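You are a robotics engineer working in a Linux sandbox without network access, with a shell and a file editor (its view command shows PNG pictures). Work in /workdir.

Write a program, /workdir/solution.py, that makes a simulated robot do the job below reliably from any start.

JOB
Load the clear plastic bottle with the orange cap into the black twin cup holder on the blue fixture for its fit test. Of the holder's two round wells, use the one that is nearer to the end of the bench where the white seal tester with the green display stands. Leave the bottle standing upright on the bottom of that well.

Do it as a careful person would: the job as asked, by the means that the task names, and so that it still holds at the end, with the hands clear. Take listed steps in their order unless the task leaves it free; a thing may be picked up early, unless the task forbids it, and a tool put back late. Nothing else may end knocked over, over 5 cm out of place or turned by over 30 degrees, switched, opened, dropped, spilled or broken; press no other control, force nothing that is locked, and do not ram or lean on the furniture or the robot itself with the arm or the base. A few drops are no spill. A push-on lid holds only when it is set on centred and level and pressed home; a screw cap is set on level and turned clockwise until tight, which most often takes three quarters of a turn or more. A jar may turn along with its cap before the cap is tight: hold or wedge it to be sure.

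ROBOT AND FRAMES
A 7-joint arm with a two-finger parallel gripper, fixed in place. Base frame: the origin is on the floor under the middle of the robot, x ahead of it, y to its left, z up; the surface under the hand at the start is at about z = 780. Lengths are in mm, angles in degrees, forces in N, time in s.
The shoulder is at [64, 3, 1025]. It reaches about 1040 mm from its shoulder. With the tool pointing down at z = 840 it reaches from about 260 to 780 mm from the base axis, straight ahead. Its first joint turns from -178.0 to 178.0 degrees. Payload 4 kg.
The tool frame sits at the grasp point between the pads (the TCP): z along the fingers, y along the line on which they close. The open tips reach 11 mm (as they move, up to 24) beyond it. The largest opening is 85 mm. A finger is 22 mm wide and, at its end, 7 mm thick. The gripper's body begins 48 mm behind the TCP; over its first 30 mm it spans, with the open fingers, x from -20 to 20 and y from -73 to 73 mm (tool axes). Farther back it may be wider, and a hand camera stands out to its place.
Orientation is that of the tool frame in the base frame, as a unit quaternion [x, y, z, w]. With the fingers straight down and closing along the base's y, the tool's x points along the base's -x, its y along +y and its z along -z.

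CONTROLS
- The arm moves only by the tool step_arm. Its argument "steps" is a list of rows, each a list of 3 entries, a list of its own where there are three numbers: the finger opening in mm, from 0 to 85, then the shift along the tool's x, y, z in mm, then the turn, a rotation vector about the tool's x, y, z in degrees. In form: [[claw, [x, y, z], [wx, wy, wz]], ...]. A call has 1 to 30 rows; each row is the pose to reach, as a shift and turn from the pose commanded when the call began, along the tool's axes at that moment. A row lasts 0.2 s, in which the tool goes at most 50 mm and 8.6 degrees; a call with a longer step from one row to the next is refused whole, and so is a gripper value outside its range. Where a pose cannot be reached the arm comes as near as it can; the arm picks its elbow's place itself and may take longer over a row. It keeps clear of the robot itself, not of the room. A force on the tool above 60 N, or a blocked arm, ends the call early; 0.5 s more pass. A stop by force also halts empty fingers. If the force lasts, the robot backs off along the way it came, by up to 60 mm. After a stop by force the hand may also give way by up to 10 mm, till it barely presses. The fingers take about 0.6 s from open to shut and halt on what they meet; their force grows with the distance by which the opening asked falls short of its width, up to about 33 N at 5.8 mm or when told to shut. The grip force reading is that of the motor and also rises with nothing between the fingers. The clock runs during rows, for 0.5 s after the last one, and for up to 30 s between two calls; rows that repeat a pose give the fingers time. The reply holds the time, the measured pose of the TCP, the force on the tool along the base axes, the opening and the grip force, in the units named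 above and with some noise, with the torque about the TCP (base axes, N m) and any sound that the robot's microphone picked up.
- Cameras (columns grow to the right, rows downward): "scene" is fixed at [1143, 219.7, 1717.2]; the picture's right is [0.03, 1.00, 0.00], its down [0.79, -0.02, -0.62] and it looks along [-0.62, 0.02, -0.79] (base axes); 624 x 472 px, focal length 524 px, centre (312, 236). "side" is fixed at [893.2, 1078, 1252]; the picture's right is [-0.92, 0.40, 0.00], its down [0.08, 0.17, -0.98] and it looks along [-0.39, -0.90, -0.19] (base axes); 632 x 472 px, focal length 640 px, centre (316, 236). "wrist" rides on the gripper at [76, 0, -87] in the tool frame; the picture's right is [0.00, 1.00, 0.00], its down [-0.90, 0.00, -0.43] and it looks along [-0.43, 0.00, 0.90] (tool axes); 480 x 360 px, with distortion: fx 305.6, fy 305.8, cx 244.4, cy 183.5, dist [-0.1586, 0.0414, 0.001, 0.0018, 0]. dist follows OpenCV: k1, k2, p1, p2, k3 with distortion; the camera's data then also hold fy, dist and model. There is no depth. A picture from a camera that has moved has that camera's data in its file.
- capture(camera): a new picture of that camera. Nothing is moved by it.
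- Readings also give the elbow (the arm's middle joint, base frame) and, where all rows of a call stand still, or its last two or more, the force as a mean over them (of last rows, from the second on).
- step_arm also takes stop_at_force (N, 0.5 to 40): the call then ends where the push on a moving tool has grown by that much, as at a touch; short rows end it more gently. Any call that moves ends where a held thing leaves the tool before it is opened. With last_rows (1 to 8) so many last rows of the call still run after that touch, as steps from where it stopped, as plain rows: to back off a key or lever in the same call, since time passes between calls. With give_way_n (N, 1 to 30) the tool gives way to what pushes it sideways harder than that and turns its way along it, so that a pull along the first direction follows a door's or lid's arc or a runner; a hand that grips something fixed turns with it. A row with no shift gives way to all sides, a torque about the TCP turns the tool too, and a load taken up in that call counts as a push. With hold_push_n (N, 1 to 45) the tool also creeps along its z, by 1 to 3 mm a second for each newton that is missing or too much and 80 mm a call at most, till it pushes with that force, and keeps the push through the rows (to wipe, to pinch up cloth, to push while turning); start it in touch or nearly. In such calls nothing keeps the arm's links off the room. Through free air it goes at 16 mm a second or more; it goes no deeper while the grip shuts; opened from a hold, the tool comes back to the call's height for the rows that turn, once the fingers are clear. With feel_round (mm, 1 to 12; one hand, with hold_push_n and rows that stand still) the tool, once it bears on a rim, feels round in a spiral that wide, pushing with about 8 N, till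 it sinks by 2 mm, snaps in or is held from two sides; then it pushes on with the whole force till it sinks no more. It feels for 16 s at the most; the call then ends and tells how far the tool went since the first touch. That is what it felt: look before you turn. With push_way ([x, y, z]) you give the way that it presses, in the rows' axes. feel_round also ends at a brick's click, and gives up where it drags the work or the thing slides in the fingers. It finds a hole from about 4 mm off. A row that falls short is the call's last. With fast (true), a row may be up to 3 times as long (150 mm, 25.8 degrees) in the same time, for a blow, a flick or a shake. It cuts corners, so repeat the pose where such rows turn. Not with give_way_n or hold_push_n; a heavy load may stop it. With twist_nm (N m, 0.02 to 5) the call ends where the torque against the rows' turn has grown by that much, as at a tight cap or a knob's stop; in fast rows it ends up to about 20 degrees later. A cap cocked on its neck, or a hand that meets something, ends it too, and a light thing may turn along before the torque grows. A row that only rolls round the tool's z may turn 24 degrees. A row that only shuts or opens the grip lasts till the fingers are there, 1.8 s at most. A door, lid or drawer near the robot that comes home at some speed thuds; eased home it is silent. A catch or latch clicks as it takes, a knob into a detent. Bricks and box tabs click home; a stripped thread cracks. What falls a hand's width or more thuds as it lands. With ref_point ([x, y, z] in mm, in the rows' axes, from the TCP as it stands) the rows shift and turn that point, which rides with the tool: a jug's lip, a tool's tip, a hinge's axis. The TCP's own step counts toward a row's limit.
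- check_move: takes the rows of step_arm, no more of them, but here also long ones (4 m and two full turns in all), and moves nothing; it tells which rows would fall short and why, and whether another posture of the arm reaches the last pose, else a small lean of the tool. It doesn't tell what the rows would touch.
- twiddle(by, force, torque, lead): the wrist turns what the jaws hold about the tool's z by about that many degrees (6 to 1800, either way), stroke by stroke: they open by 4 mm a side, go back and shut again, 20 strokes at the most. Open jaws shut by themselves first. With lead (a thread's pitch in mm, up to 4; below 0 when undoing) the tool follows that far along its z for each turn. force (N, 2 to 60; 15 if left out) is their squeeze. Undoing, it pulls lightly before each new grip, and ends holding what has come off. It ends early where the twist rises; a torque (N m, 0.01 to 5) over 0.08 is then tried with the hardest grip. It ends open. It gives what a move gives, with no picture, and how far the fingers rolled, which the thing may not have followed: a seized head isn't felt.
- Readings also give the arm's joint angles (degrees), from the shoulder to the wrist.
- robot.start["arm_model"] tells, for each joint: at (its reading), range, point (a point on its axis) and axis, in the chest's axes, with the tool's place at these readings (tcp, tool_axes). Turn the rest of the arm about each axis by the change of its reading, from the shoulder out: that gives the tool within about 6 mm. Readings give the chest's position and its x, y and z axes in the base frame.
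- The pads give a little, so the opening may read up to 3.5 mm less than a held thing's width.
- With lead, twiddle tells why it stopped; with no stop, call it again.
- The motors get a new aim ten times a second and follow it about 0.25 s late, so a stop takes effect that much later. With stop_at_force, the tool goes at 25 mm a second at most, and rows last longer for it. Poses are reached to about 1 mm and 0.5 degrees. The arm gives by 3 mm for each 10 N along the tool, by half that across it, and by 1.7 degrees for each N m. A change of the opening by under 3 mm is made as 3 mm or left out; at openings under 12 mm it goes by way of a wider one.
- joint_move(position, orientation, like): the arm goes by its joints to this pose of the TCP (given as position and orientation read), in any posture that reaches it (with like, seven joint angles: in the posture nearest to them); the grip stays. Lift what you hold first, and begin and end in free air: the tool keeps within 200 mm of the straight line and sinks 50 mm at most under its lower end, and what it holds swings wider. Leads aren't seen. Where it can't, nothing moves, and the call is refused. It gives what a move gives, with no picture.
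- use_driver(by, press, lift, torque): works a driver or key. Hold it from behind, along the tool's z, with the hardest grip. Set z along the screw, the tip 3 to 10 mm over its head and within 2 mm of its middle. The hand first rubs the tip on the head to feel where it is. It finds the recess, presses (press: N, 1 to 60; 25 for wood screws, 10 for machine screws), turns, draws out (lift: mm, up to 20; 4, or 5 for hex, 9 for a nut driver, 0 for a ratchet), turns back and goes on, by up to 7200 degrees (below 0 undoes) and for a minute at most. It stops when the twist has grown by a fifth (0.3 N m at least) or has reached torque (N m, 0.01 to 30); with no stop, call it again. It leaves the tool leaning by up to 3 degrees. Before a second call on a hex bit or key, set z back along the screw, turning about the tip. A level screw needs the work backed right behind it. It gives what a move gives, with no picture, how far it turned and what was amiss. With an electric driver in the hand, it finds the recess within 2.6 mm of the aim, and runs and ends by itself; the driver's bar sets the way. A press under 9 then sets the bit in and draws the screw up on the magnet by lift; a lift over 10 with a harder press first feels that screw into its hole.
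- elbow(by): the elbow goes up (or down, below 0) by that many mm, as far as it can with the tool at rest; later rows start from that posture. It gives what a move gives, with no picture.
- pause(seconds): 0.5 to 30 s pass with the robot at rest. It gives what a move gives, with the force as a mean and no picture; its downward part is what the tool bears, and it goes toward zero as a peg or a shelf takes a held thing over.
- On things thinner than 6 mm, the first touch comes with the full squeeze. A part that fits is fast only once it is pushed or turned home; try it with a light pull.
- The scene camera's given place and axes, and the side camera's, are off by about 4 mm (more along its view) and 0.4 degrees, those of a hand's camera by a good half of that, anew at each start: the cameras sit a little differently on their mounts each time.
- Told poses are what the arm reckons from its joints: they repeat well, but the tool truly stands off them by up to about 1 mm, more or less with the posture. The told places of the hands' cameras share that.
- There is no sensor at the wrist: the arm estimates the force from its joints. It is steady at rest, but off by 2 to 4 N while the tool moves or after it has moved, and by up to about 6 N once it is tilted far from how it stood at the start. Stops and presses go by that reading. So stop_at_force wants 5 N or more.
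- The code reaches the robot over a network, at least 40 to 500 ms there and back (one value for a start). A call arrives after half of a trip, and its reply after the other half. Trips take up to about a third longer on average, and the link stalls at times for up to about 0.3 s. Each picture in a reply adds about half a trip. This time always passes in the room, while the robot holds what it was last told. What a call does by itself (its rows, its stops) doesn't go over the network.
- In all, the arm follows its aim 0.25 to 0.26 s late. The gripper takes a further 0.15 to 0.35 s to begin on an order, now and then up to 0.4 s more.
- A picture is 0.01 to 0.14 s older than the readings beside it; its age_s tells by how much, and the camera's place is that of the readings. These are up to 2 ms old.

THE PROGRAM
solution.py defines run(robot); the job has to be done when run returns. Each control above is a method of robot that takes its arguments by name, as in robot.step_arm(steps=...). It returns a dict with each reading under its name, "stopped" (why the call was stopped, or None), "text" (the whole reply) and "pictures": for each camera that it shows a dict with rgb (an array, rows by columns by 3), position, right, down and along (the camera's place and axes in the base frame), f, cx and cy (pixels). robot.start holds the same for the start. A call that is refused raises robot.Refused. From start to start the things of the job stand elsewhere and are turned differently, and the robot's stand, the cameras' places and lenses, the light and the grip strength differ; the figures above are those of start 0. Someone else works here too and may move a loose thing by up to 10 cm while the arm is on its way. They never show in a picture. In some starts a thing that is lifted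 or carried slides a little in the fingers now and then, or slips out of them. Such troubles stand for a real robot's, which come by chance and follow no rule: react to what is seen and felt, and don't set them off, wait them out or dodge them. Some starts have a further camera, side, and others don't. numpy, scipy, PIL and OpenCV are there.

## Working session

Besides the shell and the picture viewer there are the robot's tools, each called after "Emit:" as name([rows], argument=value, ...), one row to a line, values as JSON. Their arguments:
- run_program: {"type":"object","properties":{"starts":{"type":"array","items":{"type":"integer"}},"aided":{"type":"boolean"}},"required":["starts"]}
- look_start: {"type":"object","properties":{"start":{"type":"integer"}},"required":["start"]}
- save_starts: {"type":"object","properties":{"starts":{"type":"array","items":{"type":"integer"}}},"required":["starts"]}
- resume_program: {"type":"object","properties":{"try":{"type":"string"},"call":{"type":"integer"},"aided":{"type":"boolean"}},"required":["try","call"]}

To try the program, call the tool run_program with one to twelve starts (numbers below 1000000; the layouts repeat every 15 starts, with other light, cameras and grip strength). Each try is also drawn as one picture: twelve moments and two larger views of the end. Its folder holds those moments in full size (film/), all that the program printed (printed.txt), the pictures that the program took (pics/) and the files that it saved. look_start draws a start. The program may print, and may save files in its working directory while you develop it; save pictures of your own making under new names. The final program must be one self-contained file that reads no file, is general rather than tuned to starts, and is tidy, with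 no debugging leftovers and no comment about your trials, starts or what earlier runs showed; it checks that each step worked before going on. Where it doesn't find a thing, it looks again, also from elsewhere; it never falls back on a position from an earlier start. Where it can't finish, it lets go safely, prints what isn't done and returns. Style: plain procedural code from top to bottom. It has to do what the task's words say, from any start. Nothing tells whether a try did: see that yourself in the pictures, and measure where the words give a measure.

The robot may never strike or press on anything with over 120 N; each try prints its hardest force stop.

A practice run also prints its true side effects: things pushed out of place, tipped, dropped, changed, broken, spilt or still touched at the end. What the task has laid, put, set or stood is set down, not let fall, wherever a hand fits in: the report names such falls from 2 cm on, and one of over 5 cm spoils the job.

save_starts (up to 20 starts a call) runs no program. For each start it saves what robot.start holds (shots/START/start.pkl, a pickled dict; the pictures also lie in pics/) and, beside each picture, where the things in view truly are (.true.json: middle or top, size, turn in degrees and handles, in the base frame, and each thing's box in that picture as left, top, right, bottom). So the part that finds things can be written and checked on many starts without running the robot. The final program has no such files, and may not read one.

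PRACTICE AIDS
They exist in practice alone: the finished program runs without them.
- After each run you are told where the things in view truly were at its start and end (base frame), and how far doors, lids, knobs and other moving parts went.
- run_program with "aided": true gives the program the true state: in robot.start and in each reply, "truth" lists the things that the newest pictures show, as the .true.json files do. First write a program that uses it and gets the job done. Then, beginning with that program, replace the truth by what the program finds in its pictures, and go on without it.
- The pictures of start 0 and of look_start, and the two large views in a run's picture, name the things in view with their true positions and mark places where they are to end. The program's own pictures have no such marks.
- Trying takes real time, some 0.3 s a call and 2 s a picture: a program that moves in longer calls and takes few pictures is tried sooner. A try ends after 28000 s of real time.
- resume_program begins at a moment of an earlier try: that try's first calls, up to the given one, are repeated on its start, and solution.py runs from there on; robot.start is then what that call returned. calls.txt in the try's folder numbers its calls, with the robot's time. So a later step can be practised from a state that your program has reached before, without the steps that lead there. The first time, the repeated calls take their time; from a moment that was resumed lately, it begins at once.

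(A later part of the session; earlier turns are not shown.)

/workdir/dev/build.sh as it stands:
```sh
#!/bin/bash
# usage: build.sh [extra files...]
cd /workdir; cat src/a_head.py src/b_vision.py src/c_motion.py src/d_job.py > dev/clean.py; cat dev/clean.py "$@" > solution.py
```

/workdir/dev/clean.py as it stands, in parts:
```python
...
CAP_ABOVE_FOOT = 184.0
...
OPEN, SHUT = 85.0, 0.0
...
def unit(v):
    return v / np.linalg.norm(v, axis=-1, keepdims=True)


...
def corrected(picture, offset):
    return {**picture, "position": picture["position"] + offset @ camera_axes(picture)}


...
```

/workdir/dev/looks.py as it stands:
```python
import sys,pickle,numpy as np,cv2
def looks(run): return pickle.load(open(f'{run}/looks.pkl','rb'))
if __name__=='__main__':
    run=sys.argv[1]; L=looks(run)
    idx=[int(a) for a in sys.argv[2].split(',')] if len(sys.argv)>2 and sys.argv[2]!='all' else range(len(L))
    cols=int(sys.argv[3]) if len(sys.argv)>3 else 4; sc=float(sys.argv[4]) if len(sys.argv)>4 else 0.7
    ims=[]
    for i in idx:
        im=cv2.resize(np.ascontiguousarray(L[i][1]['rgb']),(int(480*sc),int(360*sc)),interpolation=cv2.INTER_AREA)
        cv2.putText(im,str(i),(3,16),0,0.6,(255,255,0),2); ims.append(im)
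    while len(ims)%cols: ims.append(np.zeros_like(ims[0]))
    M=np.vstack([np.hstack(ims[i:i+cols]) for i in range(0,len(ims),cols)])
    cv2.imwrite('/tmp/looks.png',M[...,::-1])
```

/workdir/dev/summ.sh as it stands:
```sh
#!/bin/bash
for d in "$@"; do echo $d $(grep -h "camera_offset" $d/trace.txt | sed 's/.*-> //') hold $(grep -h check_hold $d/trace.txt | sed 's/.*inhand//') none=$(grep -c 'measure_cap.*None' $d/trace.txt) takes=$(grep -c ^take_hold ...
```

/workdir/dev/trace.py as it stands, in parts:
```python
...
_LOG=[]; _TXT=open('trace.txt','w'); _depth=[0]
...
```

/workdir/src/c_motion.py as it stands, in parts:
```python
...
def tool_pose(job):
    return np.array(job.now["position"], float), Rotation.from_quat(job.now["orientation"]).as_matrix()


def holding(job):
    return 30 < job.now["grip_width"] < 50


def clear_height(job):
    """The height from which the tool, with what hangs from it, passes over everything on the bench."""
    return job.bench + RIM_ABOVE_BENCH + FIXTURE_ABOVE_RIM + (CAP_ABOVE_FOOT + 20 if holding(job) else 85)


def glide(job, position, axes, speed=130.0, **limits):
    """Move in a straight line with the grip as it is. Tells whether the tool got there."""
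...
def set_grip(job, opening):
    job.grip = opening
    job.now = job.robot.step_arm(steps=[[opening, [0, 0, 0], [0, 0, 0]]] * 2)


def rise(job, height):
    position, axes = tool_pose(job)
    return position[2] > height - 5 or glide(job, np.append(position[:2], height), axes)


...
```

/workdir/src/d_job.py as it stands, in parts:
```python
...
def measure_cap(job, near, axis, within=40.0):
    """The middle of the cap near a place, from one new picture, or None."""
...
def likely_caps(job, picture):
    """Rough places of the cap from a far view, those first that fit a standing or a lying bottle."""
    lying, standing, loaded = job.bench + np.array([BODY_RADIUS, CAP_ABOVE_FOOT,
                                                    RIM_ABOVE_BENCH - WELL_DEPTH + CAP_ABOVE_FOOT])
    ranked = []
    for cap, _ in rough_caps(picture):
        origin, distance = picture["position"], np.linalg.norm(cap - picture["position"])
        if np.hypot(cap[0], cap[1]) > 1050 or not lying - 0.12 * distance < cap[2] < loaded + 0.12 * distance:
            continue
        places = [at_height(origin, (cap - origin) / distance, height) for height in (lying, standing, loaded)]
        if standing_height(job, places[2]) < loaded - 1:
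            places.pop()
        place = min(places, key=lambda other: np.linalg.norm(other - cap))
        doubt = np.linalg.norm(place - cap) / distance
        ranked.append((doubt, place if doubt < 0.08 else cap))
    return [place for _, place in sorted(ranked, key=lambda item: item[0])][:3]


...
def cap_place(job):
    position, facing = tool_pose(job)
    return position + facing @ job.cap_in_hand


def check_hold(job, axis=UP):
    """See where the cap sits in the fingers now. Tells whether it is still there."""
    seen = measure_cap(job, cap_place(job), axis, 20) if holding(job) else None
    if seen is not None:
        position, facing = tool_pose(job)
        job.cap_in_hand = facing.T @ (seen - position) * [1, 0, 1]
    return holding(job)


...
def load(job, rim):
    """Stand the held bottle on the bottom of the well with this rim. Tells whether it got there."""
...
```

Emit:
run_program(starts=[15,18,27,28,29,30,31,32,33,34,35,36])

```text
start 15: the program ran to its end; ended at 55 s after 29 calls; force stops 0; side effects: none; picture: runs/009_start15/film.png
truly, at the start (base frame, mm): plastic bottle middle [456.0, 544.0, 875.0], turned -162.0 degrees; front cup well top [820.0, 112.0, 936.0], turned -129.0 degrees; bottle cap middle [456.0, 544.0, 965.0], turned -162.0 degrees
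truly, at the end (base frame, mm): plastic bottle middle [819.0, 115.0, 1032.0], turned 152.0 degrees; front cup well top [820.0, 112.0, 936.0], turned -129.0 degrees; bottle cap middle [819.0, 115.0, 1121.0], turned 152.0 degrees; front hold-down finger middle [696.0, 30.0, 1019.0], turned to 0.0 degrees (shut 0.0, open 80.0); front probe tip middle [725.0, 96.0, 1004.0], slid to 3.4 (shut 0.0, open 4.0); twin cup holder middle [815.0, 57.0, 969.0], turned -129.0 degrees; left probe tip middle [814.0, 179.0, 1008.0], slid to 2.9 (shut 0.0, open 4.0); black star knob middle [669.0, 73.0, 960.0], turned to 0.0 degrees (shut 0.0, open 270.0); rear hold-down finger middle [900.0, 12.0, 1020.0], turned to -0.0 degrees (shut 0.0, open 80.0); clamp lever middle [624.0, 55.0, 954.0], turned to 0.0 degrees (shut 0.0, open 75.0)
truly, parts that move: front hold-down finger turns from 0 (shut) to 80 (open) degrees: 0 at the start, 0 to 0 on the way, 0 at the end; clamp lever turns from 0 (shut) to 75 (open) degrees: 0 at the start, 0 to 0 on the way, 0 at the end; front probe tip slides from 0 (shut) to 4 (open) mm: 3.2 at the start, 3.2 to 3.4 on the way, 3.4 at the end; black star knob turns from 0 (shut) to 270 (open) degrees: 0 at the start, 0 to 0 on the way, 0 at the end; left probe tip slides from 0 (shut) to 4 (open) mm: 3 at the start, 2.9 to 3 on the way, 2.9 at the end; rear hold-down finger turns from 0 (shut) to 80 (open) degrees: -0 at the start, -0 to -0 on the way, -0 at the end; rear steel lock screw turns from 0 (shut) to 180 (open) degrees: 0 at the start, 0 to 0 on the way, 0 at the end; front finger sleeve slides from 0 (shut) to 1 (open) mm: 0.1 at the start, 0.1 to 0.1 on the way, 0.1 at the end
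Done: the bottle stands upright on the bottom of the well nearer to the seal tester.

start 18: the program ran to its end; ended at 67 s after 28 calls; force stops 0; side effects: none; picture: runs/009_start18/film.png
truly, at the start (base frame, mm): plastic bottle middle [444.0, 99.0, 875.0], turned -171.0 degrees; front cup well top [870.0, 12.0, 936.0], turned -129.0 degrees; bottle cap middle [444.0, 99.0, 965.0], turned -171.0 degrees; clamp lever middle [674.0, -45.0, 954.0], turned to 0.0 degrees (shut 0.0, open 75.0); front hold-down finger middle [746.0, -70.0, 1019.0], turned to 0.0 degrees (shut 0.0, open 80.0); brass thumb screw middle [686.0, -52.0, 921.0], turned to 0.0 degrees (shut 0.0, open 360.0); black star knob middle [719.0, -26.0, 960.0], turned to 0.0 degrees (shut 0.0, open 270.0)
truly, at the end (base frame, mm): plastic bottle middle [870.0, 12.0, 1032.0], turned 125.0 degrees; front cup well top [870.0, 12.0, 936.0], turned -129.0 degrees; bottle cap middle [870.0, 12.0, 1121.0], turned 125.0 degrees; front hold-down finger middle [746.0, -70.0, 1019.0], turned to 0.0 degrees (shut 0.0, open 80.0); front probe tip middle [775.0, -4.0, 1004.0], slid to 3.4 (shut 0.0, open 4.0); left probe tip middle [864.0, 79.0, 1008.0], slid to 2.9 (shut 0.0, open 4.0); twin cup holder middle [865.0, -43.0, 969.0], turned -129.0 degrees; black star knob middle [719.0, -26.0, 960.0], turned to 0.0 degrees (shut 0.0, open 270.0); clamp lever middle [674.0, -45.0, 954.0], turned to 0.0 degrees (shut 0.0, open 75.0); rear hold-down finger middle [950.0, -88.0, 1020.0], turned to -0.0 degrees (shut 0.0, open 80.0); brass thumb screw middle [686.0, -52.0, 921.0], turned to 0.0 degrees (shut 0.0, open 360.0); rear steel lock screw middle [955.0, -144.0,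 964.0], turned to 0.0 degrees (shut 0.0, open 180.0)
truly, parts that move: clamp lever turns from 0 (shut) to 75 (open) degrees: 0 at the start, 0 to 0 on the way, 0 at the end; front hold-down finger turns from 0 (shut) to 80 (open) degrees: 0 at the start, 0 to 0 on the way, 0 at the end; brass thumb screw turns from 0 (shut) to 360 (open) degrees: 0 at the start, 0 to 0 on the way, 0 at the end; black star knob turns from 0 (shut) to 270 (open) degrees: 0 at the start, 0 to 0 on the way, 0 at the end; front probe tip slides from 0 (shut) to 4 (open) mm: 3.2 at the start, 3.2 to 3.4 on the way, 3.4 at the end; left probe tip slides from 0 (shut) to 4 (open) mm: 3 at the start, 2.9 to 3 on the way, 2.9 at the end; rear hold-down finger turns from 0 (shut) to 80 (open) degrees: -0 at the start, -0 to -0 on the way, -0 at the end; rear steel lock screw turns from 0 (shut) to 180 (open) degrees: 0 at the start, 0 to 0 on the way, 0 at the end
Done: the bottle stands upright on the bottom of the well nearer to the seal tester.

start 27: the program ran to its end; ended at 61 s after 28 calls; force stops 0; side effects: none; picture: runs/009_start27/film.png
truly, at the start (base frame, mm): plastic bottle middle [250.0, 224.0, 875.0], turned -131.0 degrees; clamp lever middle [624.0, 55.0, 954.0], turned to 0.0 degrees (shut 0.0, open 75.0); front hold-down finger middle [696.0, 30.0, 1019.0], turned to 0.0 degrees (shut 0.0, open 80.0); hex key middle [553.0, -160.0, 782.0], turned -70.0 degrees; brass thumb screw middle [636.0, 47.0, 921.0], turned to 0.0 degrees (shut 0.0, open 360.0); black star knob middle [669.0, 73.0, 960.0], turned to 0.0 degrees (shut 0.0, open 270.0); spanner middle [505.0, -370.0, 784.0], turned -96.0 degrees; front probe tip middle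 [725.0, 96.0, 1004.0], slid to 3.2 (shut 0.0, open 4.0)
truly, at the end (base frame, mm): plastic bottle middle [820.0, 110.0, 1032.0], turned 128.0 degrees; bottle cap middle [820.0, 110.0, 1121.0], turned 128.0 degrees; front hold-down finger middle [696.0, 30.0, 1019.0], turned to 0.0 degrees (shut 0.0, open 80.0); front probe tip middle [725.0, 96.0, 1004.0], slid to 3.4 (shut 0.0, open 4.0); twin cup holder middle [815.0, 57.0, 969.0], turned -129.0 degrees; left probe tip middle [814.0, 179.0, 1008.0], slid to 2.9 (shut 0.0, open 4.0); black star knob middle [669.0, 73.0, 960.0], turned to 0.0 degrees (shut 0.0, open 270.0); rear hold-down finger middle [900.0, 12.0, 1020.0], turned to -0.0 degrees (shut 0.0, open 80.0); clamp lever middle [624.0, 55.0, 954.0], turned to 0.0 degrees (shut 0.0, open 75.0); rear steel lock screw middle [905.0, -44.0, 964.0], turned to 0.0 degrees (shut 0.0, open 180.0)
truly, parts that move: clamp lever turns from 0 (shut) to 75 (open) degrees: 0 at the start, 0 to 0 on the way, 0 at the end; front hold-down finger turns from 0 (shut) to 80 (open) degrees: 0 at the start, 0 to 0 on the way, 0 at the end; brass thumb screw turns from 0 (shut) to 360 (open) degrees: 0 at the start, 0 to 0 on the way, 0 at the end; black star knob turns from 0 (shut) to 270 (open) degrees: 0 at the start, 0 to 0 on the way, 0 at the end; front probe tip slides from 0 (shut) to 4 (open) mm: 3.2 at the start, 3.2 to 3.4 on the way, 3.4 at the end; left probe tip slides from 0 (shut) to 4 (open) mm: 3 at the start, 2.9 to 3 on the way, 2.9 at the end; rear hold-down finger turns from 0 (shut) to 80 (open) degrees: -0 at the start, -0 to -0 on the way, -0 at the end; rear steel lock screw turns from 0 (shut) to 180 (open) degrees: 0 at the start, 0 to 0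 on the way, 0 at the end
Done: the bottle stands upright on the bottom of the well nearer to the seal tester.

start 28: the program ran to its end; ended at 56 s after 28 calls; force stops 0; side effects: none; picture: runs/009_start28/film.png
truly, at the start (base frame, mm): plastic bottle middle [405.0, 159.0, 875.0], turned -30.0 degrees; front cup well top [820.0, 62.0, 936.0], turned -129.0 degrees; bottle cap middle [405.0, 159.0, 965.0], turned -30.0 degrees; clamp lever middle [624.0, 5.0, 954.0], turned to 0.0 degrees (shut 0.0, open 75.0); front hold-down finger middle [696.0, -20.0, 1019.0], turned to 0.0 degrees (shut 0.0, open 80.0); brass thumb screw middle [636.0, -2.0, 921.0], turned to 0.0 degrees (shut 0.0, open 360.0); black star knob middle [669.0, 24.0, 960.0], turned to 0.0 degrees (shut 0.0, open 270.0); front probe tip middle [725.0, 46.0, 1004.0], slid to 3.2 (shut 0.0, open 4.0)
truly, at the end (base frame, mm): plastic bottle middle [820.0, 63.0, 1032.0], turned -90.0 degrees; front cup well top [820.0, 62.0, 936.0], turned -129.0 degrees; bottle cap middle [820.0, 63.0, 1121.0], turned -90.0 degrees; front hold-down finger middle [696.0, -20.0, 1019.0], turned to 0.0 degrees (shut 0.0, open 80.0); front probe tip middle [725.0, 46.0, 1004.0], slid to 3.4 (shut 0.0, open 4.0); twin cup holder middle [815.0, 7.0, 969.0], turned -129.0 degrees; left probe tip middle [814.0, 129.0, 1008.0], slid to 2.9 (shut 0.0, open 4.0); black star knob middle [669.0, 24.0, 960.0], turned to 0.0 degrees (shut 0.0, open 270.0); rear hold-down finger middle [900.0, -38.0, 1020.0], turned to -0.0 degrees (shut 0.0, open 80.0); clamp lever middle [624.0, 5.0, 954.0], turned to 0.0 degrees (shut 0.0, open 75.0); rear steel lock screw middle [905.0, -94.0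, 964.0], turned to 0.0 degrees (shut 0.0, open 180.0)
truly, parts that move: clamp lever turns from 0 (shut) to 75 (open) degrees: 0 at the start, 0 to 0 on the way, 0 at the end; front hold-down finger turns from 0 (shut) to 80 (open) degrees: 0 at the start, 0 to 0 on the way, 0 at the end; brass thumb screw turns from 0 (shut) to 360 (open) degrees: 0 at the start, 0 to 0 on the way, 0 at the end; black star knob turns from 0 (shut) to 270 (open) degrees: 0 at the start, 0 to 0 on the way, 0 at the end; front probe tip slides from 0 (shut) to 4 (open) mm: 3.2 at the start, 3.2 to 3.4 on the way, 3.4 at the end; left probe tip slides from 0 (shut) to 4 (open) mm: 3 at the start, 2.9 to 3 on the way, 2.9 at the end; rear hold-down finger turns from 0 (shut) to 80 (open) degrees: -0 at the start, -0 to -0 on the way, -0 at the end; rear steel lock screw turns from 0 (shut) to 180 (open) degrees: 0 at the start, 0 to 0 on the way, 0 at the end
Done: the bottle stands upright on the bottom of the well nearer to the seal tester.

start 29: the program ran to its end; ended at 64 s after 29 calls; force stops 0; side effects: none; picture: runs/009_start29/film.png
truly, at the start (base frame, mm): plastic bottle middle [439.0, 344.0, 875.0], turned 8.0 degrees; front cup well top [820.0, 62.0, 936.0], turned -129.0 degrees; bottle cap middle [439.0, 344.0, 965.0], turned 8.0 degrees
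truly, at the end (base frame, mm): plastic bottle middle [820.0, 62.0, 1032.0], turned -54.0 degrees; front cup well top [820.0, 62.0, 936.0], turned -129.0 degrees; bottle cap middle [820.0, 62.0, 1121.0], turned -54.0 degrees; front hold-down finger middle [696.0, -20.0, 1019.0], turned to 0.0 degrees (shut 0.0, open 80.0); front probe tip middle [725.0, 46.0, 1004.0], slid to 3.4 (shut 0.0, open 4.0); twin cup holder middle [815.0, 7.0, 969.0], turned -129.0 degrees; left probe tip middle [814.0, 129.0, 1008.0], slid to 2.9 (shut 0.0, open 4.0); black star knob middle [669.0, 23.0, 960.0], turned to 0.0 degrees (shut 0.0, open 270.0); rear hold-down finger middle [900.0, -38.0, 1020.0], turned to -0.0 degrees (shut 0.0, open 80.0); clamp lever middle [624.0, 5.0, 954.0], turned to 0.0 degrees (shut 0.0, open 75.0); rear steel lock screw middle [905.0, -94.0, 964.0], turned to 0.0 degrees (shut 0.0, open 180.0)
truly, parts that move: front hold-down finger turns from 0 (shut) to 80 (open) degrees: 0 at the start, 0 to 0 on the way, 0 at the end; clamp lever turns from 0 (shut) to 75 (open) degrees: 0 at the start, 0 to 0 on the way, 0 at the end; front probe tip slides from 0 (shut) to 4 (open) mm: 3.2 at the start, 3.2 to 3.4 on the way, 3.4 at the end; black star knob turns from 0 (shut) to 270 (open) degrees: 0 at the start, 0 to 0 on the way, 0 at the end; left probe tip slides from 0 (shut) to 4 (open) mm: 3 at the start, 2.9 to 3 on the way, 2.9 at the end; rear hold-down finger turns from 0 (shut) to 80 (open) degrees: -0 at the start, -0 to -0 on the way, -0 at the end; rear steel lock screw turns from 0 (shut) to 180 (open) degrees: 0 at the start, 0 to 0 on the way, 0 at the end; front finger sleeve slides from 0 (shut) to 1 (open) mm: 0.1 at the start, 0.1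 to 0.1 on the way, 0.1 at the end
Done: the bottle stands upright on the bottom of the well nearer to the seal tester.

start 30: the program ran to its end; ended at 58 s after 28 calls; force stops 0; side effects: none; picture: runs/009_start30/film.png
truly, at the start (base frame, mm): plastic bottle middle [456.0, 544.0, 875.0], turned -162.0 degrees; front cup well top [820.0, 112.0, 936.0], turned -129.0 degrees; bottle cap middle [456.0, 544.0, 965.0], turned -162.0 degrees; clamp lever middle [624.0, 55.0, 954.0], turned to 0.0 degrees (shut 0.0, open 75.0); black star knob middle [669.0, 73.0, 960.0], turned to 0.0 degrees (shut 0.0, open 270.0); front probe tip middle [725.0, 96.0, 1004.0], slid to 3.2 (shut 0.0, open 4.0); front hold-down finger middle [696.0, 30.0, 1019.0], turned to 0.0 degrees (shut 0.0, open 80.0)
truly, at the end (base frame, mm): plastic bottle middle [821.0, 111.0, 1032.0], turned 152.0 degrees; front cup well top [820.0, 112.0, 936.0], turned -129.0 degrees; bottle cap middle [820.0, 111.0, 1121.0], turned 152.0 degrees; front hold-down finger middle [696.0, 30.0, 1019.0], turned to 0.0 degrees (shut 0.0, open 80.0); front probe tip middle [725.0, 96.0, 1004.0], slid to 3.4 (shut 0.0, open 4.0); twin cup holder middle [815.0, 57.0, 969.0], turned -129.0 degrees; left probe tip middle [814.0, 179.0, 1008.0], slid to 2.9 (shut 0.0, open 4.0); black star knob middle [669.0, 73.0, 960.0], turned to 0.0 degrees (shut 0.0, open 270.0); rear hold-down finger middle [900.0, 12.0, 1020.0], turned to -0.0 degrees (shut 0.0, open 80.0); clamp lever middle [624.0, 55.0, 954.0], turned to 0.0 degrees (shut 0.0, open 75.0); rear steel lock screw middle [905.0, -44.0, 964.0], turned to 0.0 degrees (shut 0.0, open 180.0)
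truly, parts that move: clamp lever turns from 0 (shut) to 75 (open) degrees: 0 at the start, 0 to 0 on the way, 0 at the end; black star knob turns from 0 (shut) to 270 (open) degrees: 0 at the start, 0 to 0 on the way, 0 at the end; front probe tip slides from 0 (shut) to 4 (open) mm: 3.2 at the start, 3.2 to 3.4 on the way, 3.4 at the end; front hold-down finger turns from 0 (shut) to 80 (open) degrees: 0 at the start, 0 to 0 on the way, 0 at the end; left probe tip slides from 0 (shut) to 4 (open) mm: 3 at the start, 2.9 to 3 on the way, 2.9 at the end; rear hold-down finger turns from 0 (shut) to 80 (open) degrees: -0 at the start, -0 to -0 on the way, -0 at the end; rear steel lock screw turns from 0 (shut) to 180 (open) degrees: 0 at the start, 0 to 0 on the way, 0 at the end; front finger sleeve slides from 0 (shut) to 1 (open) mm: 0.1 at the start, 0.1 to 0.1 on the way, 0.1 at the end
Done: the bottle stands upright on the bottom of the well nearer to the seal tester.

start 31: the program ran to its end; ended at 61 s after 28 calls; force stops 0; side effects: none; picture: runs/009_start31/film.png
truly, at the start (base frame, mm): plastic bottle middle [372.0, 236.0, 875.0], turned -8.0 degrees; clamp lever middle [624.0, 5.0, 954.0], turned to 0.0 degrees (shut 0.0, open 75.0); bottle cap middle [372.0, 236.0, 965.0], turned -8.0 degrees; brass thumb screw middle [636.0, -3.0, 921.0], turned to 0.0 degrees (shut 0.0, open 360.0); front hold-down finger middle [696.0, -20.0, 1019.0], turned to 0.0 degrees (shut 0.0, open 80.0); black star knob middle [669.0, 23.0, 960.0], turned to 0.0 degrees (shut 0.0, open 270.0); front probe tip middle [725.0, 46.0, 1004.0], slid to 3.2 (shut 0.0, open 4.0)
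truly, at the end (base frame, mm): plastic bottle middle [821.0, 62.0, 1032.0], turned -80.0 degrees; front cup well top [820.0, 62.0, 936.0], turned -129.0 degrees; bottle cap middle [821.0, 62.0, 1121.0], turned -80.0 degrees; front hold-down finger middle [696.0, -20.0, 1019.0], turned to 0.0 degrees (shut 0.0, open 80.0); front probe tip middle [725.0, 46.0, 1004.0], slid to 3.4 (shut 0.0, open 4.0); twin cup holder middle [815.0, 7.0, 969.0], turned -129.0 degrees; left probe tip middle [814.0, 129.0, 1008.0], slid to 2.9 (shut 0.0, open 4.0); black star knob middle [669.0, 23.0, 960.0], turned to 0.0 degrees (shut 0.0, open 270.0); rear hold-down finger middle [900.0, -38.0, 1020.0], turned to -0.0 degrees (shut 0.0, open 80.0); clamp lever middle [624.0, 5.0, 954.0], turned to 0.0 degrees (shut 0.0, open 75.0); rear steel lock screw middle [905.0, -94.0, 964.0], turned to 0.0 degrees (shut 0.0, open 180.0)
truly, parts that move: clamp lever turns from 0 (shut) to 75 (open) degrees: 0 at the start, 0 to 0 on the way, 0 at the end; brass thumb screw turns from 0 (shut) to 360 (open) degrees: 0 at the start, 0 to 0 on the way, 0 at the end; front hold-down finger turns from 0 (shut) to 80 (open) degrees: 0 at the start, 0 to 0 on the way, 0 at the end; black star knob turns from 0 (shut) to 270 (open) degrees: 0 at the start, 0 to 0 on the way, 0 at the end; front probe tip slides from 0 (shut) to 4 (open) mm: 3.2 at the start, 3.2 to 3.4 on the way, 3.4 at the end; left probe tip slides from 0 (shut) to 4 (open) mm: 3 at the start, 2.9 to 3 on the way, 2.9 at the end; rear hold-down finger turns from 0 (shut) to 80 (open) degrees: -0 at the start, -0 to -0 on the way, -0 at the end; rear steel lock screw turns from 0 (shut) to 180 (open) degrees: 0 at the start, 0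 to 0 on the way, 0 at the end
Done: the bottle stands upright on the bottom of the well nearer to the seal tester.

start 32: the program ran to its end; ended at 57 s after 28 calls; force stops 0; side effects: none; picture: runs/009_start32/film.png
truly, at the start (base frame, mm): plastic bottle middle [329.0, 333.0, 875.0], turned 24.0 degrees; front cup well top [820.0, 112.0, 936.0], turned -129.0 degrees; bottle cap middle [329.0, 333.0, 965.0], turned 24.0 degrees; clamp lever middle [624.0, 55.0, 954.0], turned to 0.0 degrees (shut 0.0, open 75.0); black star knob middle [669.0, 73.0, 960.0], turned to 0.0 degrees (shut 0.0, open 270.0); front hold-down finger middle [696.0, 30.0, 1019.0], turned to 0.0 degrees (shut 0.0, open 80.0); brass thumb screw middle [636.0, 47.0, 921.0], turned to 0.0 degrees (shut 0.0, open 360.0); front probe tip middle [725.0, 96.0, 1004.0], slid to 3.2 (shut 0.0, open 4.0)
truly, at the end (base frame, mm): plastic bottle middle [820.0, 113.0, 1032.0], turned -58.0 degrees; front cup well top [820.0, 112.0, 936.0], turned -129.0 degrees; bottle cap middle [820.0, 113.0, 1121.0], turned -58.0 degrees; front hold-down finger middle [696.0, 30.0, 1019.0], turned to 0.0 degrees (shut 0.0, open 80.0); front probe tip middle [725.0, 96.0, 1004.0], slid to 3.4 (shut 0.0, open 4.0); twin cup holder middle [815.0, 57.0, 969.0], turned -129.0 degrees; left probe tip middle [814.0, 179.0, 1008.0], slid to 2.9 (shut 0.0, open 4.0); black star knob middle [669.0, 73.0, 960.0], turned to 0.0 degrees (shut 0.0, open 270.0); rear hold-down finger middle [900.0, 12.0, 1020.0], turned to -0.0 degrees (shut 0.0, open 80.0); clamp lever middle [624.0, 55.0, 954.0], turned to 0.0 degrees (shut 0.0, open 75.0); brass thumb screw middle [636.0, 47.0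, 921.0], turned to 0.0 degrees (shut 0.0, open 360.0); rear steel lock screw middle [905.0, -44.0, 964.0], turned to 0.0 degrees (shut 0.0, open 180.0)
truly, parts that move: clamp lever turns from 0 (shut) to 75 (open) degrees: 0 at the start, 0 to 0 on the way, 0 at the end; black star knob turns from 0 (shut) to 270 (open) degrees: 0 at the start, 0 to 0 on the way, 0 at the end; front hold-down finger turns from 0 (shut) to 80 (open) degrees: 0 at the start, 0 to 0 on the way, 0 at the end; brass thumb screw turns from 0 (shut) to 360 (open) degrees: 0 at the start, 0 to 0 on the way, 0 at the end; front probe tip slides from 0 (shut) to 4 (open) mm: 3.2 at the start, 3.2 to 3.4 on the way, 3.4 at the end; left probe tip slides from 0 (shut) to 4 (open) mm: 3 at the start, 2.9 to 3 on the way, 2.9 at the end; rear hold-down finger turns from 0 (shut) to 80 (open) degrees: -0 at the start, -0 to -0 on the way, -0 at the end; rear steel lock screw turns from 0 (shut) to 180 (open) degrees: 0 at the start, 0 to 0 on the way, 0 at the end
Done: the bottle stands upright on the bottom of the well nearer to the seal tester.

start 33: the program ran to its end; ended at 60 s after 28 calls; force stops 0; side effects: none; picture: runs/009_start33/film.png
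truly, at the start (base frame, mm): plastic bottle middle [444.0, 99.0, 875.0], turned -171.0 degrees; front cup well top [870.0, 12.0, 936.0], turned -129.0 degrees; bottle cap middle [444.0, 99.0, 965.0], turned -171.0 degrees; clamp lever middle [674.0, -45.0, 954.0], turned to 0.0 degrees (shut 0.0, open 75.0)
truly, at the end (base frame, mm): plastic bottle middle [870.0, 11.0, 1032.0], turned 125.0 degrees; front cup well top [870.0, 12.0, 936.0], turned -129.0 degrees; bottle cap middle [870.0, 11.0, 1121.0], turned 125.0 degrees; front hold-down finger middle [746.0, -70.0, 1019.0], turned to 0.0 degrees (shut 0.0, open 80.0); front probe tip middle [775.0, -4.0, 1004.0], slid to 3.4 (shut 0.0, open 4.0); left probe tip middle [864.0, 79.0, 1008.0], slid to 2.9 (shut 0.0, open 4.0); twin cup holder middle [865.0, -43.0, 969.0], turned -129.0 degrees; black star knob middle [719.0, -27.0, 960.0], turned to 0.0 degrees (shut 0.0, open 270.0); clamp lever middle [674.0, -45.0, 954.0], turned to 0.0 degrees (shut 0.0, open 75.0); rear hold-down finger middle [950.0, -88.0, 1020.0], turned to -0.0 degrees (shut 0.0, open 80.0); rear steel lock screw middle [955.0, -144.0, 964.0], turned to 0.0 degrees (shut 0.0, open 180.0)
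truly, parts that move: clamp lever turns from 0 (shut) to 75 (open) degrees: 0 at the start, 0 to 0 on the way, 0 at the end; front hold-down finger turns from 0 (shut) to 80 (open) degrees: 0 at the start, 0 to 0 on the way, 0 at the end; front probe tip slides from 0 (shut) to 4 (open) mm: 3.2 at the start, 3.2 to 3.4 on the way, 3.4 at the end; black star knob turns from 0 (shut) to 270 (open) degrees: 0 at the start, 0 to 0 on the way, 0 at the end; brass thumb screw turns from 0 (shut) to 360 (open) degrees: 0 at the start, 0 to 0 on the way, 0 at the end; left probe tip slides from 0 (shut) to 4 (open) mm: 3 at the start, 2.9 to 3 on the way, 2.9 at the end; rear hold-down finger turns from 0 (shut) to 80 (open) degrees: -0 at the start, -0 to -0 on the way, -0 at the end; rear steel lock screw turns from 0 (shut) to 180 (open) degrees: 0 at the start, 0 to 0 on the way, 0 at the end
Done: the bottle stands upright on the bottom of the well nearer to the seal tester.

start 34: the program ran to its end; ended at 62 s after 28 calls; force stops 0; side effects: none; picture: runs/009_start34/film.png
truly, at the start (base frame, mm): plastic bottle middle [395.0, 123.0, 875.0], turned -26.0 degrees; front cup well top [820.0, 62.0, 936.0], turned -129.0 degrees; clamp lever middle [624.0, 5.0, 954.0], turned to 0.0 degrees (shut 0.0, open 75.0); front hold-down finger middle [696.0, -20.0, 1019.0], turned to 0.0 degrees (shut 0.0, open 80.0); bottle cap middle [395.0, 123.0, 965.0], turned -26.0 degrees; brass thumb screw middle [636.0, -3.0, 921.0], turned to 0.0 degrees (shut 0.0, open 360.0); hex key middle [520.0, -122.0, 782.0], turned -70.0 degrees; black star knob middle [669.0, 23.0, 960.0], turned to 0.0 degrees (shut 0.0, open 270.0)
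truly, at the end (base frame, mm): plastic bottle middle [819.0, 63.0, 1032.0], turned -92.0 degrees; front cup well top [820.0, 62.0, 936.0], turned -129.0 degrees; bottle cap middle [819.0, 62.0, 1121.0], turned -92.0 degrees; front hold-down finger middle [696.0, -20.0, 1019.0], turned to 0.0 degrees (shut 0.0, open 80.0); front probe tip middle [725.0, 46.0, 1004.0], slid to 3.4 (shut 0.0, open 4.0); twin cup holder middle [815.0, 7.0, 969.0], turned -129.0 degrees; left probe tip middle [814.0, 129.0, 1008.0], slid to 2.9 (shut 0.0, open 4.0); black star knob middle [669.0, 23.0, 960.0], turned to 0.0 degrees (shut 0.0, open 270.0); rear hold-down finger middle [900.0, -38.0, 1020.0], turned to -0.0 degrees (shut 0.0, open 80.0); clamp lever middle [624.0, 5.0, 954.0], turned to 0.0 degrees (shut 0.0, open 75.0); brass thumb screw middle [636.0, -3.0, 921.0], turned to 0.0 degrees (shut 0.0, open 360.0); rear steel lock screw middle [905.0, -94.0, 964.0], turned to 0.0 degrees (shut 0.0, open 180.0)
truly, parts that move: clamp lever turns from 0 (shut) to 75 (open) degrees: 0 at the start, 0 to 0 on the way, 0 at the end; front hold-down finger turns from 0 (shut) to 80 (open) degrees: 0 at the start, 0 to 0 on the way, 0 at the end; brass thumb screw turns from 0 (shut) to 360 (open) degrees: 0 at the start, 0 to 0 on the way, 0 at the end; black star knob turns from 0 (shut) to 270 (open) degrees: 0 at the start, 0 to 0 on the way, 0 at the end; front probe tip slides from 0 (shut) to 4 (open) mm: 3.2 at the start, 3.2 to 3.4 on the way, 3.4 at the end; left probe tip slides from 0 (shut) to 4 (open) mm: 3 at the start, 2.9 to 3 on the way, 2.9 at the end; rear hold-down finger turns from 0 (shut) to 80 (open) degrees: -0 at the start, -0 to -0 on the way, -0 at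 the end; rear steel lock screw turns from 0 (shut) to 180 (open) degrees: 0 at the start, 0 to 0 on the way, 0 at the end
Done: the bottle stands upright on the bottom of the well nearer to the seal tester.

start 35: the program ran to its end; ended at 64 s after 29 calls; force stops 0; side effects: none; picture: runs/009_start35/film.png
truly, at the start (base frame, mm): plastic bottle middle [329.0, 198.0, 875.0], turned -162.0 degrees; front cup well top [820.0, 62.0, 936.0], turned -129.0 degrees; bottle cap middle [329.0, 198.0, 965.0], turned -162.0 degrees
truly, at the end (base frame, mm): plastic bottle middle [820.0, 62.0, 1032.0], turned 117.0 degrees; front cup well top [820.0, 62.0, 936.0], turned -129.0 degrees; bottle cap middle [820.0, 62.0, 1121.0], turned 117.0 degrees; front hold-down finger middle [696.0, -20.0, 1019.0], turned to 0.0 degrees (shut 0.0, open 80.0); front probe tip middle [725.0, 46.0, 1004.0], slid to 3.4 (shut 0.0, open 4.0); twin cup holder middle [815.0, 7.0, 969.0], turned -129.0 degrees; left probe tip middle [814.0, 129.0, 1008.0], slid to 2.9 (shut 0.0, open 4.0); black star knob middle [669.0, 23.0, 960.0], turned to 0.0 degrees (shut 0.0, open 270.0); rear hold-down finger middle [900.0, -38.0, 1020.0], turned to -0.0 degrees (shut 0.0, open 80.0); clamp lever middle [624.0, 5.0, 954.0], turned to 0.0 degrees (shut 0.0, open 75.0); rear steel lock screw middle [905.0, -94.0, 964.0], turned to 0.0 degrees (shut 0.0, open 180.0)
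truly, parts that move: front hold-down finger turns from 0 (shut) to 80 (open) degrees: 0 at the start, 0 to 0 on the way, 0 at the end; front probe tip slides from 0 (shut) to 4 (open) mm: 3.2 at the start, 3.2 to 3.4 on the way, 3.4 at the end; clamp lever turns from 0 (shut) to 75 (open) degrees: 0 at the start, 0 to 0 on the way, 0 at the end; black star knob turns from 0 (shut) to 270 (open) degrees: 0 at the start, 0 to 0 on the way, 0 at the end; left probe tip slides from 0 (shut) to 4 (open) mm: 3 at the start, 2.9 to 3 on the way, 2.9 at the end; rear hold-down finger turns from 0 (shut) to 80 (open) degrees: -0 at the start, -0 to -0 on the way, -0 at the end; rear steel lock screw turns from 0 (shut) to 180 (open) degrees: 0 at the start, 0 to 0 on the way, 0 at the end; front finger sleeve slides from 0 (shut) to 1 (open) mm: 0.1 at the start, 0.1 to 0.1 on the way, 0.1 at the end
Done: the bottle stands upright on the bottom of the well nearer to the seal tester.

start 36: the program ran to its end; ended at 70 s after 28 calls; force stops 0; side effects: none; picture: runs/009_start36/film.png
truly, at the start (base frame, mm): plastic bottle middle [372.0, 142.0, 875.0], turned 129.0 degrees; bottle cap middle [372.0, 142.0, 965.0], turned 129.0 degrees
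truly, at the end (base frame, mm): plastic bottle middle [821.0, 61.0, 1032.0], turned 59.0 degrees; front cup well top [820.0, 62.0, 936.0], turned -129.0 degrees; bottle cap middle [821.0, 61.0, 1121.0], turned 59.0 degrees; front hold-down finger middle [696.0, -20.0, 1019.0], turned to 0.0 degrees (shut 0.0, open 80.0); front probe tip middle [725.0, 46.0, 1004.0], slid to 3.4 (shut 0.0, open 4.0); twin cup holder middle [815.0, 7.0, 969.0], turned -129.0 degrees; left probe tip middle [814.0, 129.0, 1008.0], slid to 2.9 (shut 0.0, open 4.0); black star knob middle [669.0, 23.0, 960.0], turned to 0.0 degrees (shut 0.0, open 270.0); rear hold-down finger middle [900.0, -38.0, 1020.0], turned to -0.0 degrees (shut 0.0, open 80.0); clamp lever middle [624.0, 5.0, 954.0], turned to 0.0 degrees (shut 0.0, open 75.0); brass thumb screw middle [636.0, -3.0, 921.0], turned to 0.0 degrees (shut 0.0, open 360.0); rear steel lock screw middle [905.0, -94.0, 964.0], turned to 0.0 degrees (shut 0.0, open 180.0)
truly, parts that move: front hold-down finger turns from 0 (shut) to 80 (open) degrees: 0 at the start, 0 to 0 on the way, 0 at the end; clamp lever turns from 0 (shut) to 75 (open) degrees: 0 at the start, 0 to 0 on the way, 0 at the end; front probe tip slides from 0 (shut) to 4 (open) mm: 3.2 at the start, 3.2 to 3.4 on the way, 3.4 at the end; black star knob turns from 0 (shut) to 270 (open) degrees: 0 at the start, 0 to 0 on the way, 0 at the end; brass thumb screw turns from 0 (shut) to 360 (open) degrees: 0 at the start, 0 to 0 on the way, 0 at the end; left probe tip slides from 0 (shut) to 4 (open) mm: 3 at the start, 2.9 to 3 on the way, 2.9 at the end; rear hold-down finger turns from 0 (shut) to 80 (open) degrees: -0 at the start, -0 to -0 on the way, -0 at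 the end; rear steel lock screw turns from 0 (shut) to 180 (open) degrees: 0 at the start, 0 to 0 on the way, 0 at the end
Done: the bottle stands upright on the bottom of the well nearer to the seal tester.
```

```bash
cd /workdir && dev/summ.sh runs/009_*
```

```text
runs/009_start15 ([-0.7, 0.1, -4.2],0.71) hold [-1.9, -0.0, 1.3] [-1.4, -0.0, 0.6] none=0 takes=1 left=0 lowers=1
runs/009_start18 ([0.4, -1.3, 2.2],0.69) hold [-1.7, 0.0, 2.0] [-1.3, 0.0, 1.6] none=0 takes=1 left=0 lowers=1
runs/009_start27 ([2.0, -0.3, -2.5],0.67) hold [-1.01, -0.0, 0.59] [-1.2, -0.0, 0.3] none=0 takes=1 left=0 lowers=1
runs/009_start28 ([-2.1, 0.2, -4.4],0.74) hold [-1.3, 0.0, 1.6] [-1.3, 0.0, 1.1] none=0 takes=1 left=0 lowers=1
runs/009_start29 ([-1.8, 1.7, 1.4],0.76) hold [-16.3, -0.0, 9.4] [-15.9, -0.0, 8.6] none=0 takes=1 left=0 lowers=1
runs/009_start30 ([1.3, -1.7, 0.1],0.70) hold [-2.1, 0.0, 2.2] [-1.7, 0.0, 1.3] none=0 takes=1 left=0 lowers=1
runs/009_start31 ([3.1, 1.7, 1.7],0.70) hold [0.0, -0.0, -0.32] [-0.38, -0.0, -0.1] none=0 takes=1 left=0 lowers=1
runs/009_start32 ([0.7, -1.3, 0.9],0.73) hold [-5.9, -0.0, 2.5] [-5.8, -0.0, 1.7] none=0 takes=1 left=0 lowers=1
runs/009_start33 ([1.4, -0.9, -1.0],0.70) hold [-0.6, 0.0, 1.5] [-0.06, 0.0, 0.39] none=0 takes=1 left=0 lowers=1
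runs/009_start34 ([1.8, 0.8, -0.1],0.63) hold [-0.71, -0.0, -0.3] [-1.5, -0.0, 0.5] none=0 takes=1 left=0 lowers=1
runs/009_start35 ([0.3, 1.7, -3.5],0.71) hold [-1.9, -0.0, 0.6] [-1.7, -0.0, 0.4] none=0 takes=1 left=0 lowers=1
runs/009_start36 ([2.3, 0.4, 1.8],0.71) hold [0.43, 0.0, 0.9] [0.51, -0.0, 0.84] none=0 takes=1 left=0 lowers=1
```

```bash
cd /workdir && sed -n '/set_grip(0/,$p' runs/009_start29/trace.txt | cut -c1-190 | grep -v "grip_axes"; python3 dev/looks.py runs/009_start29 7,8,9,10 4 0.7; ls runs/009_start29/film
```

```text
 set_grip(0.00) -> None @37.1 [437.8, 343.3, 963.7] w40.9 F[2.5, -0.3, 2.6] q[3, 29, -13, 123, -91, 48, 147]  
take_hold([438.0, 342.3, 963.4],[0.0, 0.0, 1.0]) -> True
  glide([437.8, 343.3, 1254.4],[0.12, 0.86, -0.5]) -> True @40.5 [438.8, 343.6, 1254.4] w40.9 F[1.7, 0.1, 0.4] q[3, 6, -11, 91, -59, 68, 85]  
  glide([818.8, 61.7, 1255.2],[0.79, 0.36, -0.5],130.00) -> True @45.3 [819.1, 61.1, 1253.4] w40.9 F[1.1, -1.3, 0.8] q[-1, 29, 9, 58, -46, 46, 49]  
    look() -> pic #8
    fit_cap() -> ([818.9, 61.6, 1234.6],0.15)
   measure_cap([819.8, 61.4, 1252.6],[0.0, 0.0, 1.0],20) -> [818.9, 61.6, 1234.6]
  check_hold() -> True inhand [-16.3, -0.0, 9.4]
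 carry_over([819.5, 62.1, 935.4],[0.79, 0.36, -0.5]) -> True
 glide([819.5, 62.0, 1233.3],[0.79, 0.36, -0.5],50) -> True @47.5 [819.2, 62.9, 1232.4] w40.9 F[1.1, -0.3, 1.2] q[-1, 29, 9, 62, -49, 44, 54]  
 glide([819.5, 62.0, 1233.3],[0.79, 0.36, -0.5],50) -> True @48.7 [819.8, 61.8, 1233.6] w40.9 F[1.1, -0.6, 0.5] q[-1, 29, 9, 62, -49, 43, 54]  
  glide([819.5, 62.0, 1145.3],[0.79, 0.36, -0.5],25) -> True @53.3 [819.5, 62.5, 1145.0] w40.9 F[1.5, -0.2, 0.7] q[-5, 31, 0, 75, -58, 31, 70]  
  glide([819.5, 62.0, 1130.3],[0.79, 0.36, -0.5],8) -> False @56.2 [819.6, 61.2, 1138.0] w40.9 F[2.0, -0.8, 2.3] q[-6, 31, -1, 76, -59, 30, 72] stopped in row 11: the force on the tool chang
    look() -> pic #9
    fit_cap() -> ([819.0, 61.4, 1119.9],0.11)
   measure_cap([819.7, 61.2, 1119.2],[0.0, 0.0, 1.0],20) -> [819.0, 61.4, 1119.9]
  check_hold() -> True inhand [-15.9, -0.0, 8.6]
 lower_onto([819.5, 62.1, 935.4],[0.79, 0.36, -0.5]) -> True
load([819.5, 62.1, 1015.4]) -> True
set_grip(85.00) -> None @59.0 [819.5, 61.3, 1137.9] w84.7 F[1.8, -0.7, 1.5] q[-6, 31, -1, 76, -59, 30, 72]  
glide([764.5, 35.7, 1202.8],[0.79, 0.37, -0.5],70) -> True @61.4 [764.8, 35.5, 1203.1] w84.7 F[1.1, -1.2, 0.2] q[-8, 22, 2, 78, -55, 38, 67]  
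 glide([719.6, 16.0, 1224.5],[0.79, 0.37, -0.5]) -> True @63.0 [719.3, 16.3, 1224.7] w84.7 F[1.1, -2.5, 1.0] q[-12, 16, 2, 83, -55, 42, 68]  
  look() -> pic #10
  fit_cap() -> ([818.7, 61.8, 1119.7],0.08)
 measure_cap([819.5, 62.1, 1119.4],[0.0, 0.0, 1.0],60) -> [818.7, 61.8, 1119.7]
stands_in([819.5, 62.1, 1015.4]) -> True
00_0s.png
01_7s.png
02_12s.png
03_12s.png
04_23s.png
05_30s.png
06_37s.png
07_45s.png
08_53s.png
09_53s.png
10_59s.png
11_64s.png
```

View /tmp/looks.png

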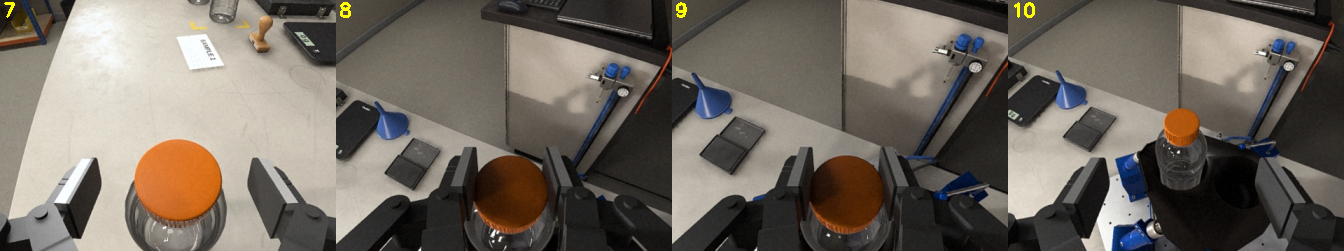

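```bash
cd /workdir && for d in runs/00[789]_*; do echo $d $(grep -h -m1 "^likely_caps" $d/trace.txt | sed 's/.*-> //') $(grep -h "^find_bottle" $d/trace.txt | sed 's/.*-> //;s/,\[0.0.*//') $(grep -h "set_grip(0" $d/trace.txt | sed 's/.*@[0-9.]* //;s/ w.*//'); done; cat runs/008_start26/calls.txt | sed -n 20,30p | cut -c1-250
```

```text
runs/007_start0 ([443.4, 541.1, 964.5]) ([456.6, 547.5, 957.4] [457.0, 543.6, 963.8]
runs/007_start3 ([443.6, 102.2, 965.2]) ([443.9, 101.2, 959.6] [444.4, 98.4, 964.1]
runs/008_start13 ([409.1, 168.5, 964.4]) ([405.2, 162.7, 957.9] [404.8, 159.5, 963.9]
runs/008_start14 ([434.6, 340.6, 964.0]) ([439.7, 348.8, 958.0] [438.4, 344.4, 963.5]
runs/008_start16 ([420.0, 269.8, 1018.3]) ([371.5, 238.4, 960.7] [372.4, 236.4, 964.3]
runs/008_start17 ([325.5, 337.9, 964.6]) ([327.7, 339.7, 955.7] [328.8, 334.5, 962.7]
runs/008_start19 ([395.8, 114.3, 965.0]) ([396.2, 126.5, 958.4] [396.9, 123.4, 963.9]
runs/008_start20 ([327.9, 191.9, 964.2]) ([327.1, 204.0, 957.3] [328.7, 199.3, 964.2]
runs/008_start21 ([369.7, 136.7, 964.2]) ([371.3, 145.1, 958.6] [371.5, 141.1, 964.3]
runs/008_start22 ([350.3, 246.6, 964.2]) ([357.3, 238.4, 956.2] [359.5, 232.7, 965.0]
runs/008_start23 ([285.9, 346.0, 964.3]) ([291.7, 352.0, 961.5] [293.7, 349.5, 963.8]
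runs/008_start24 ([419.4, 156.5, 963.6]) ([421.4, 159.4, 957.4] [419.9, 156.2, 963.5]
runs/008_start25 ([409.9, 262.4, 1018.9]) ([369.6, 229.3, 959.6] [370.3, 228.2, 965.0]
runs/008_start26 ([360.2, 425.9, 964.6]) ([360.8, 429.3, 954.0] ([369.2, 426.9, 953.5] [363.3, 423.6, 964.8] [370.1, 420.9, 962.8]
runs/009_start15 ([458.8, 544.6, 965.6]) ([453.7, 546.5, 965.6] [454.4, 545.5, 964.9]
runs/009_start18 ([440.1, 97.5, 964.3]) ([444.5, 100.5, 964.3] [445.1, 99.1, 964.2]
runs/009_start27 ([245.7, 222.4, 965.0]) ([250.9, 223.5, 965.0] [249.3, 224.1, 964.1]
runs/009_start28 ([405.4, 154.8, 964.7]) ([404.8, 160.5, 964.7] [404.3, 158.4, 965.1]
runs/009_start29 ([441.0, 338.9, 963.4]) ([438.0, 342.3, 963.4] [437.8, 343.3, 963.7]
runs/009_start30 ([490.6, 576.9, 1017.2]) ([455.8, 542.7, 963.1] [456.1, 544.4, 963.0]
runs/009_start31 ([387.0, 278.8, 1011.5]) ([372.4, 235.5, 964.2] [371.3, 236.2, 964.7]
runs/009_start32 ([334.7, 327.0, 962.5]) ([327.6, 334.7, 962.5] [328.4, 333.5, 963.7]
runs/009_start33 ([438.5, 100.0, 964.7]) ([443.8, 97.1, 964.7] [444.6, 99.3, 963.2]
runs/009_start34 ([395.4, 118.8, 965.3]) ([394.1, 122.6, 965.3] [395.3, 123.6, 964.7]
runs/009_start35 ([320.0, 206.7, 964.8]) ([329.3, 196.6, 964.8] [329.1, 198.6, 964.4]
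runs/009_start36 ([370.0, 133.3, 963.9]) ([372.4, 143.9, 963.9] [372.8, 141.9, 963.7]
20 37.8 s capture
21 40.3 s step_arm
22 42.6 s step_arm
23 44.8 s step_arm
24 45.0 s capture
25 45.4 s capture
26 47.8 s joint_move
27 48.0 s capture
28 51.7 s step_arm
29 52.0 s capture
30 53.4 s step_arm
```

```bash
cd /workdir && python3 - <<'E'
p='src/d_job.py'; s=open(p).read()
s=s.replace("ranked.append((doubt, place if doubt < 0.08 else cap))","ranked.append((doubt, place if doubt < 0.13 else cap))")
s=s.replace("seen = measure_cap(job, cap_place(job), axis, 20) if holding(job) else None","seen = measure_cap(job, cap_place(job), axis, 35) if holding(job) else None")
open(p,'w').write(s)
p='src/c_motion.py'; s=open(p).read()
s=s.replace("(CAP_ABOVE_FOOT + 20 if holding(job) else 85)","(CAP_ABOVE_FOOT + 30 if holding(job) else 85)")
open(p,'w').write(s)
E
cat > dev/drop.py <<'E'


import zlib as _zlib
_carry_over=carry_over; _dropped=[False]
DROP_RANGE=(0.0,0.45)
def carry_over(job, foot, axes):
    if _dropped[0]: return _carry_over(job, foot, axes)
    _dropped[0]=True
    rng=np.random.default_rng(_zlib.crc32(job.robot.start['pictures']['wrist']['rgb'].tobytes()))
    share=rng.uniform(*DROP_RANGE); tilt=rng.normal(0,9,2)
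    rise(job, clear_height(job)-(100 if share<0.2 else 0))
    p,A=tool_pose(job); goal=np.append(foot[:2],p[2])
    B=Rotation.from_rotvec([tilt[0],tilt[1],0],degrees=True).as_matrix()@A
    glide(job,p+(goal-p)*share,B)
    d=B.T@unit(goal-p)*20
    job.now=job.robot.step_arm(steps=[[60,(d*k).tolist(),[0,0,0]] for k in (1,2,3)])
    set_grip(job,SHUT)
    print('HARNESS dropped at share',round(share,2),'tilt',tilt.round(0))
    _TXT.write(f'DROP {share} {tilt}\n')
    return False
_look=look
def look(job,camera='wrist'):
    r=job.robot.capture(camera=camera); pic=r['pictures'][camera]
    pic=corrected(pic,job.offset) if camera=='wrist' else pic
    tr={t.get('name'):t for t in r.get('truth',[])} if isinstance(r.get('truth'),list) else r.get('truth')
    _LOG.append((len(_LOG),pic,job.now,tr))
    b=[(k,v.get('middle')) for k,v in (tr or {}).items() if k in('plastic bottle','bottle cap')]
    _TXT.write(' '*_depth[0]+f'look {camera} #{len(_LOG)-1} {b}\n')
    return pic
E
python3 -c "
import json;print(json.load(open('shots/0/pics/000_scene.true.json')) if 0 else '')"; ls shots/0 shots/0/pics 2>/dev/null | head; grep -n "truth" dev/aided1.py | head -5; dev/build.sh dev/trace.py dev/drop.py
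```

```text
shots/0:
pics
start.pkl

shots/0/pics:
000_scene.json
000_scene.png
000_scene.true.json
000_side.json
000_side.png
19:    def truth(r,name):
20:        for t in r.get('truth',[]):
37:    well=truth(S['r'],'front cup well')
39:    well=truth(S['r'],'front cup well') or well or truth(robot.start,'front cup well')
49:    B=np.array(truth(S['r'],'plastic bottle')['centre']);B[2]=965
```

```bash
cd /workdir && sed -i "s/v.get('middle')/v.get('centre')/" dev/drop.py && dev/build.sh dev/trace.py dev/drop.py
```

```text
(no output)
```

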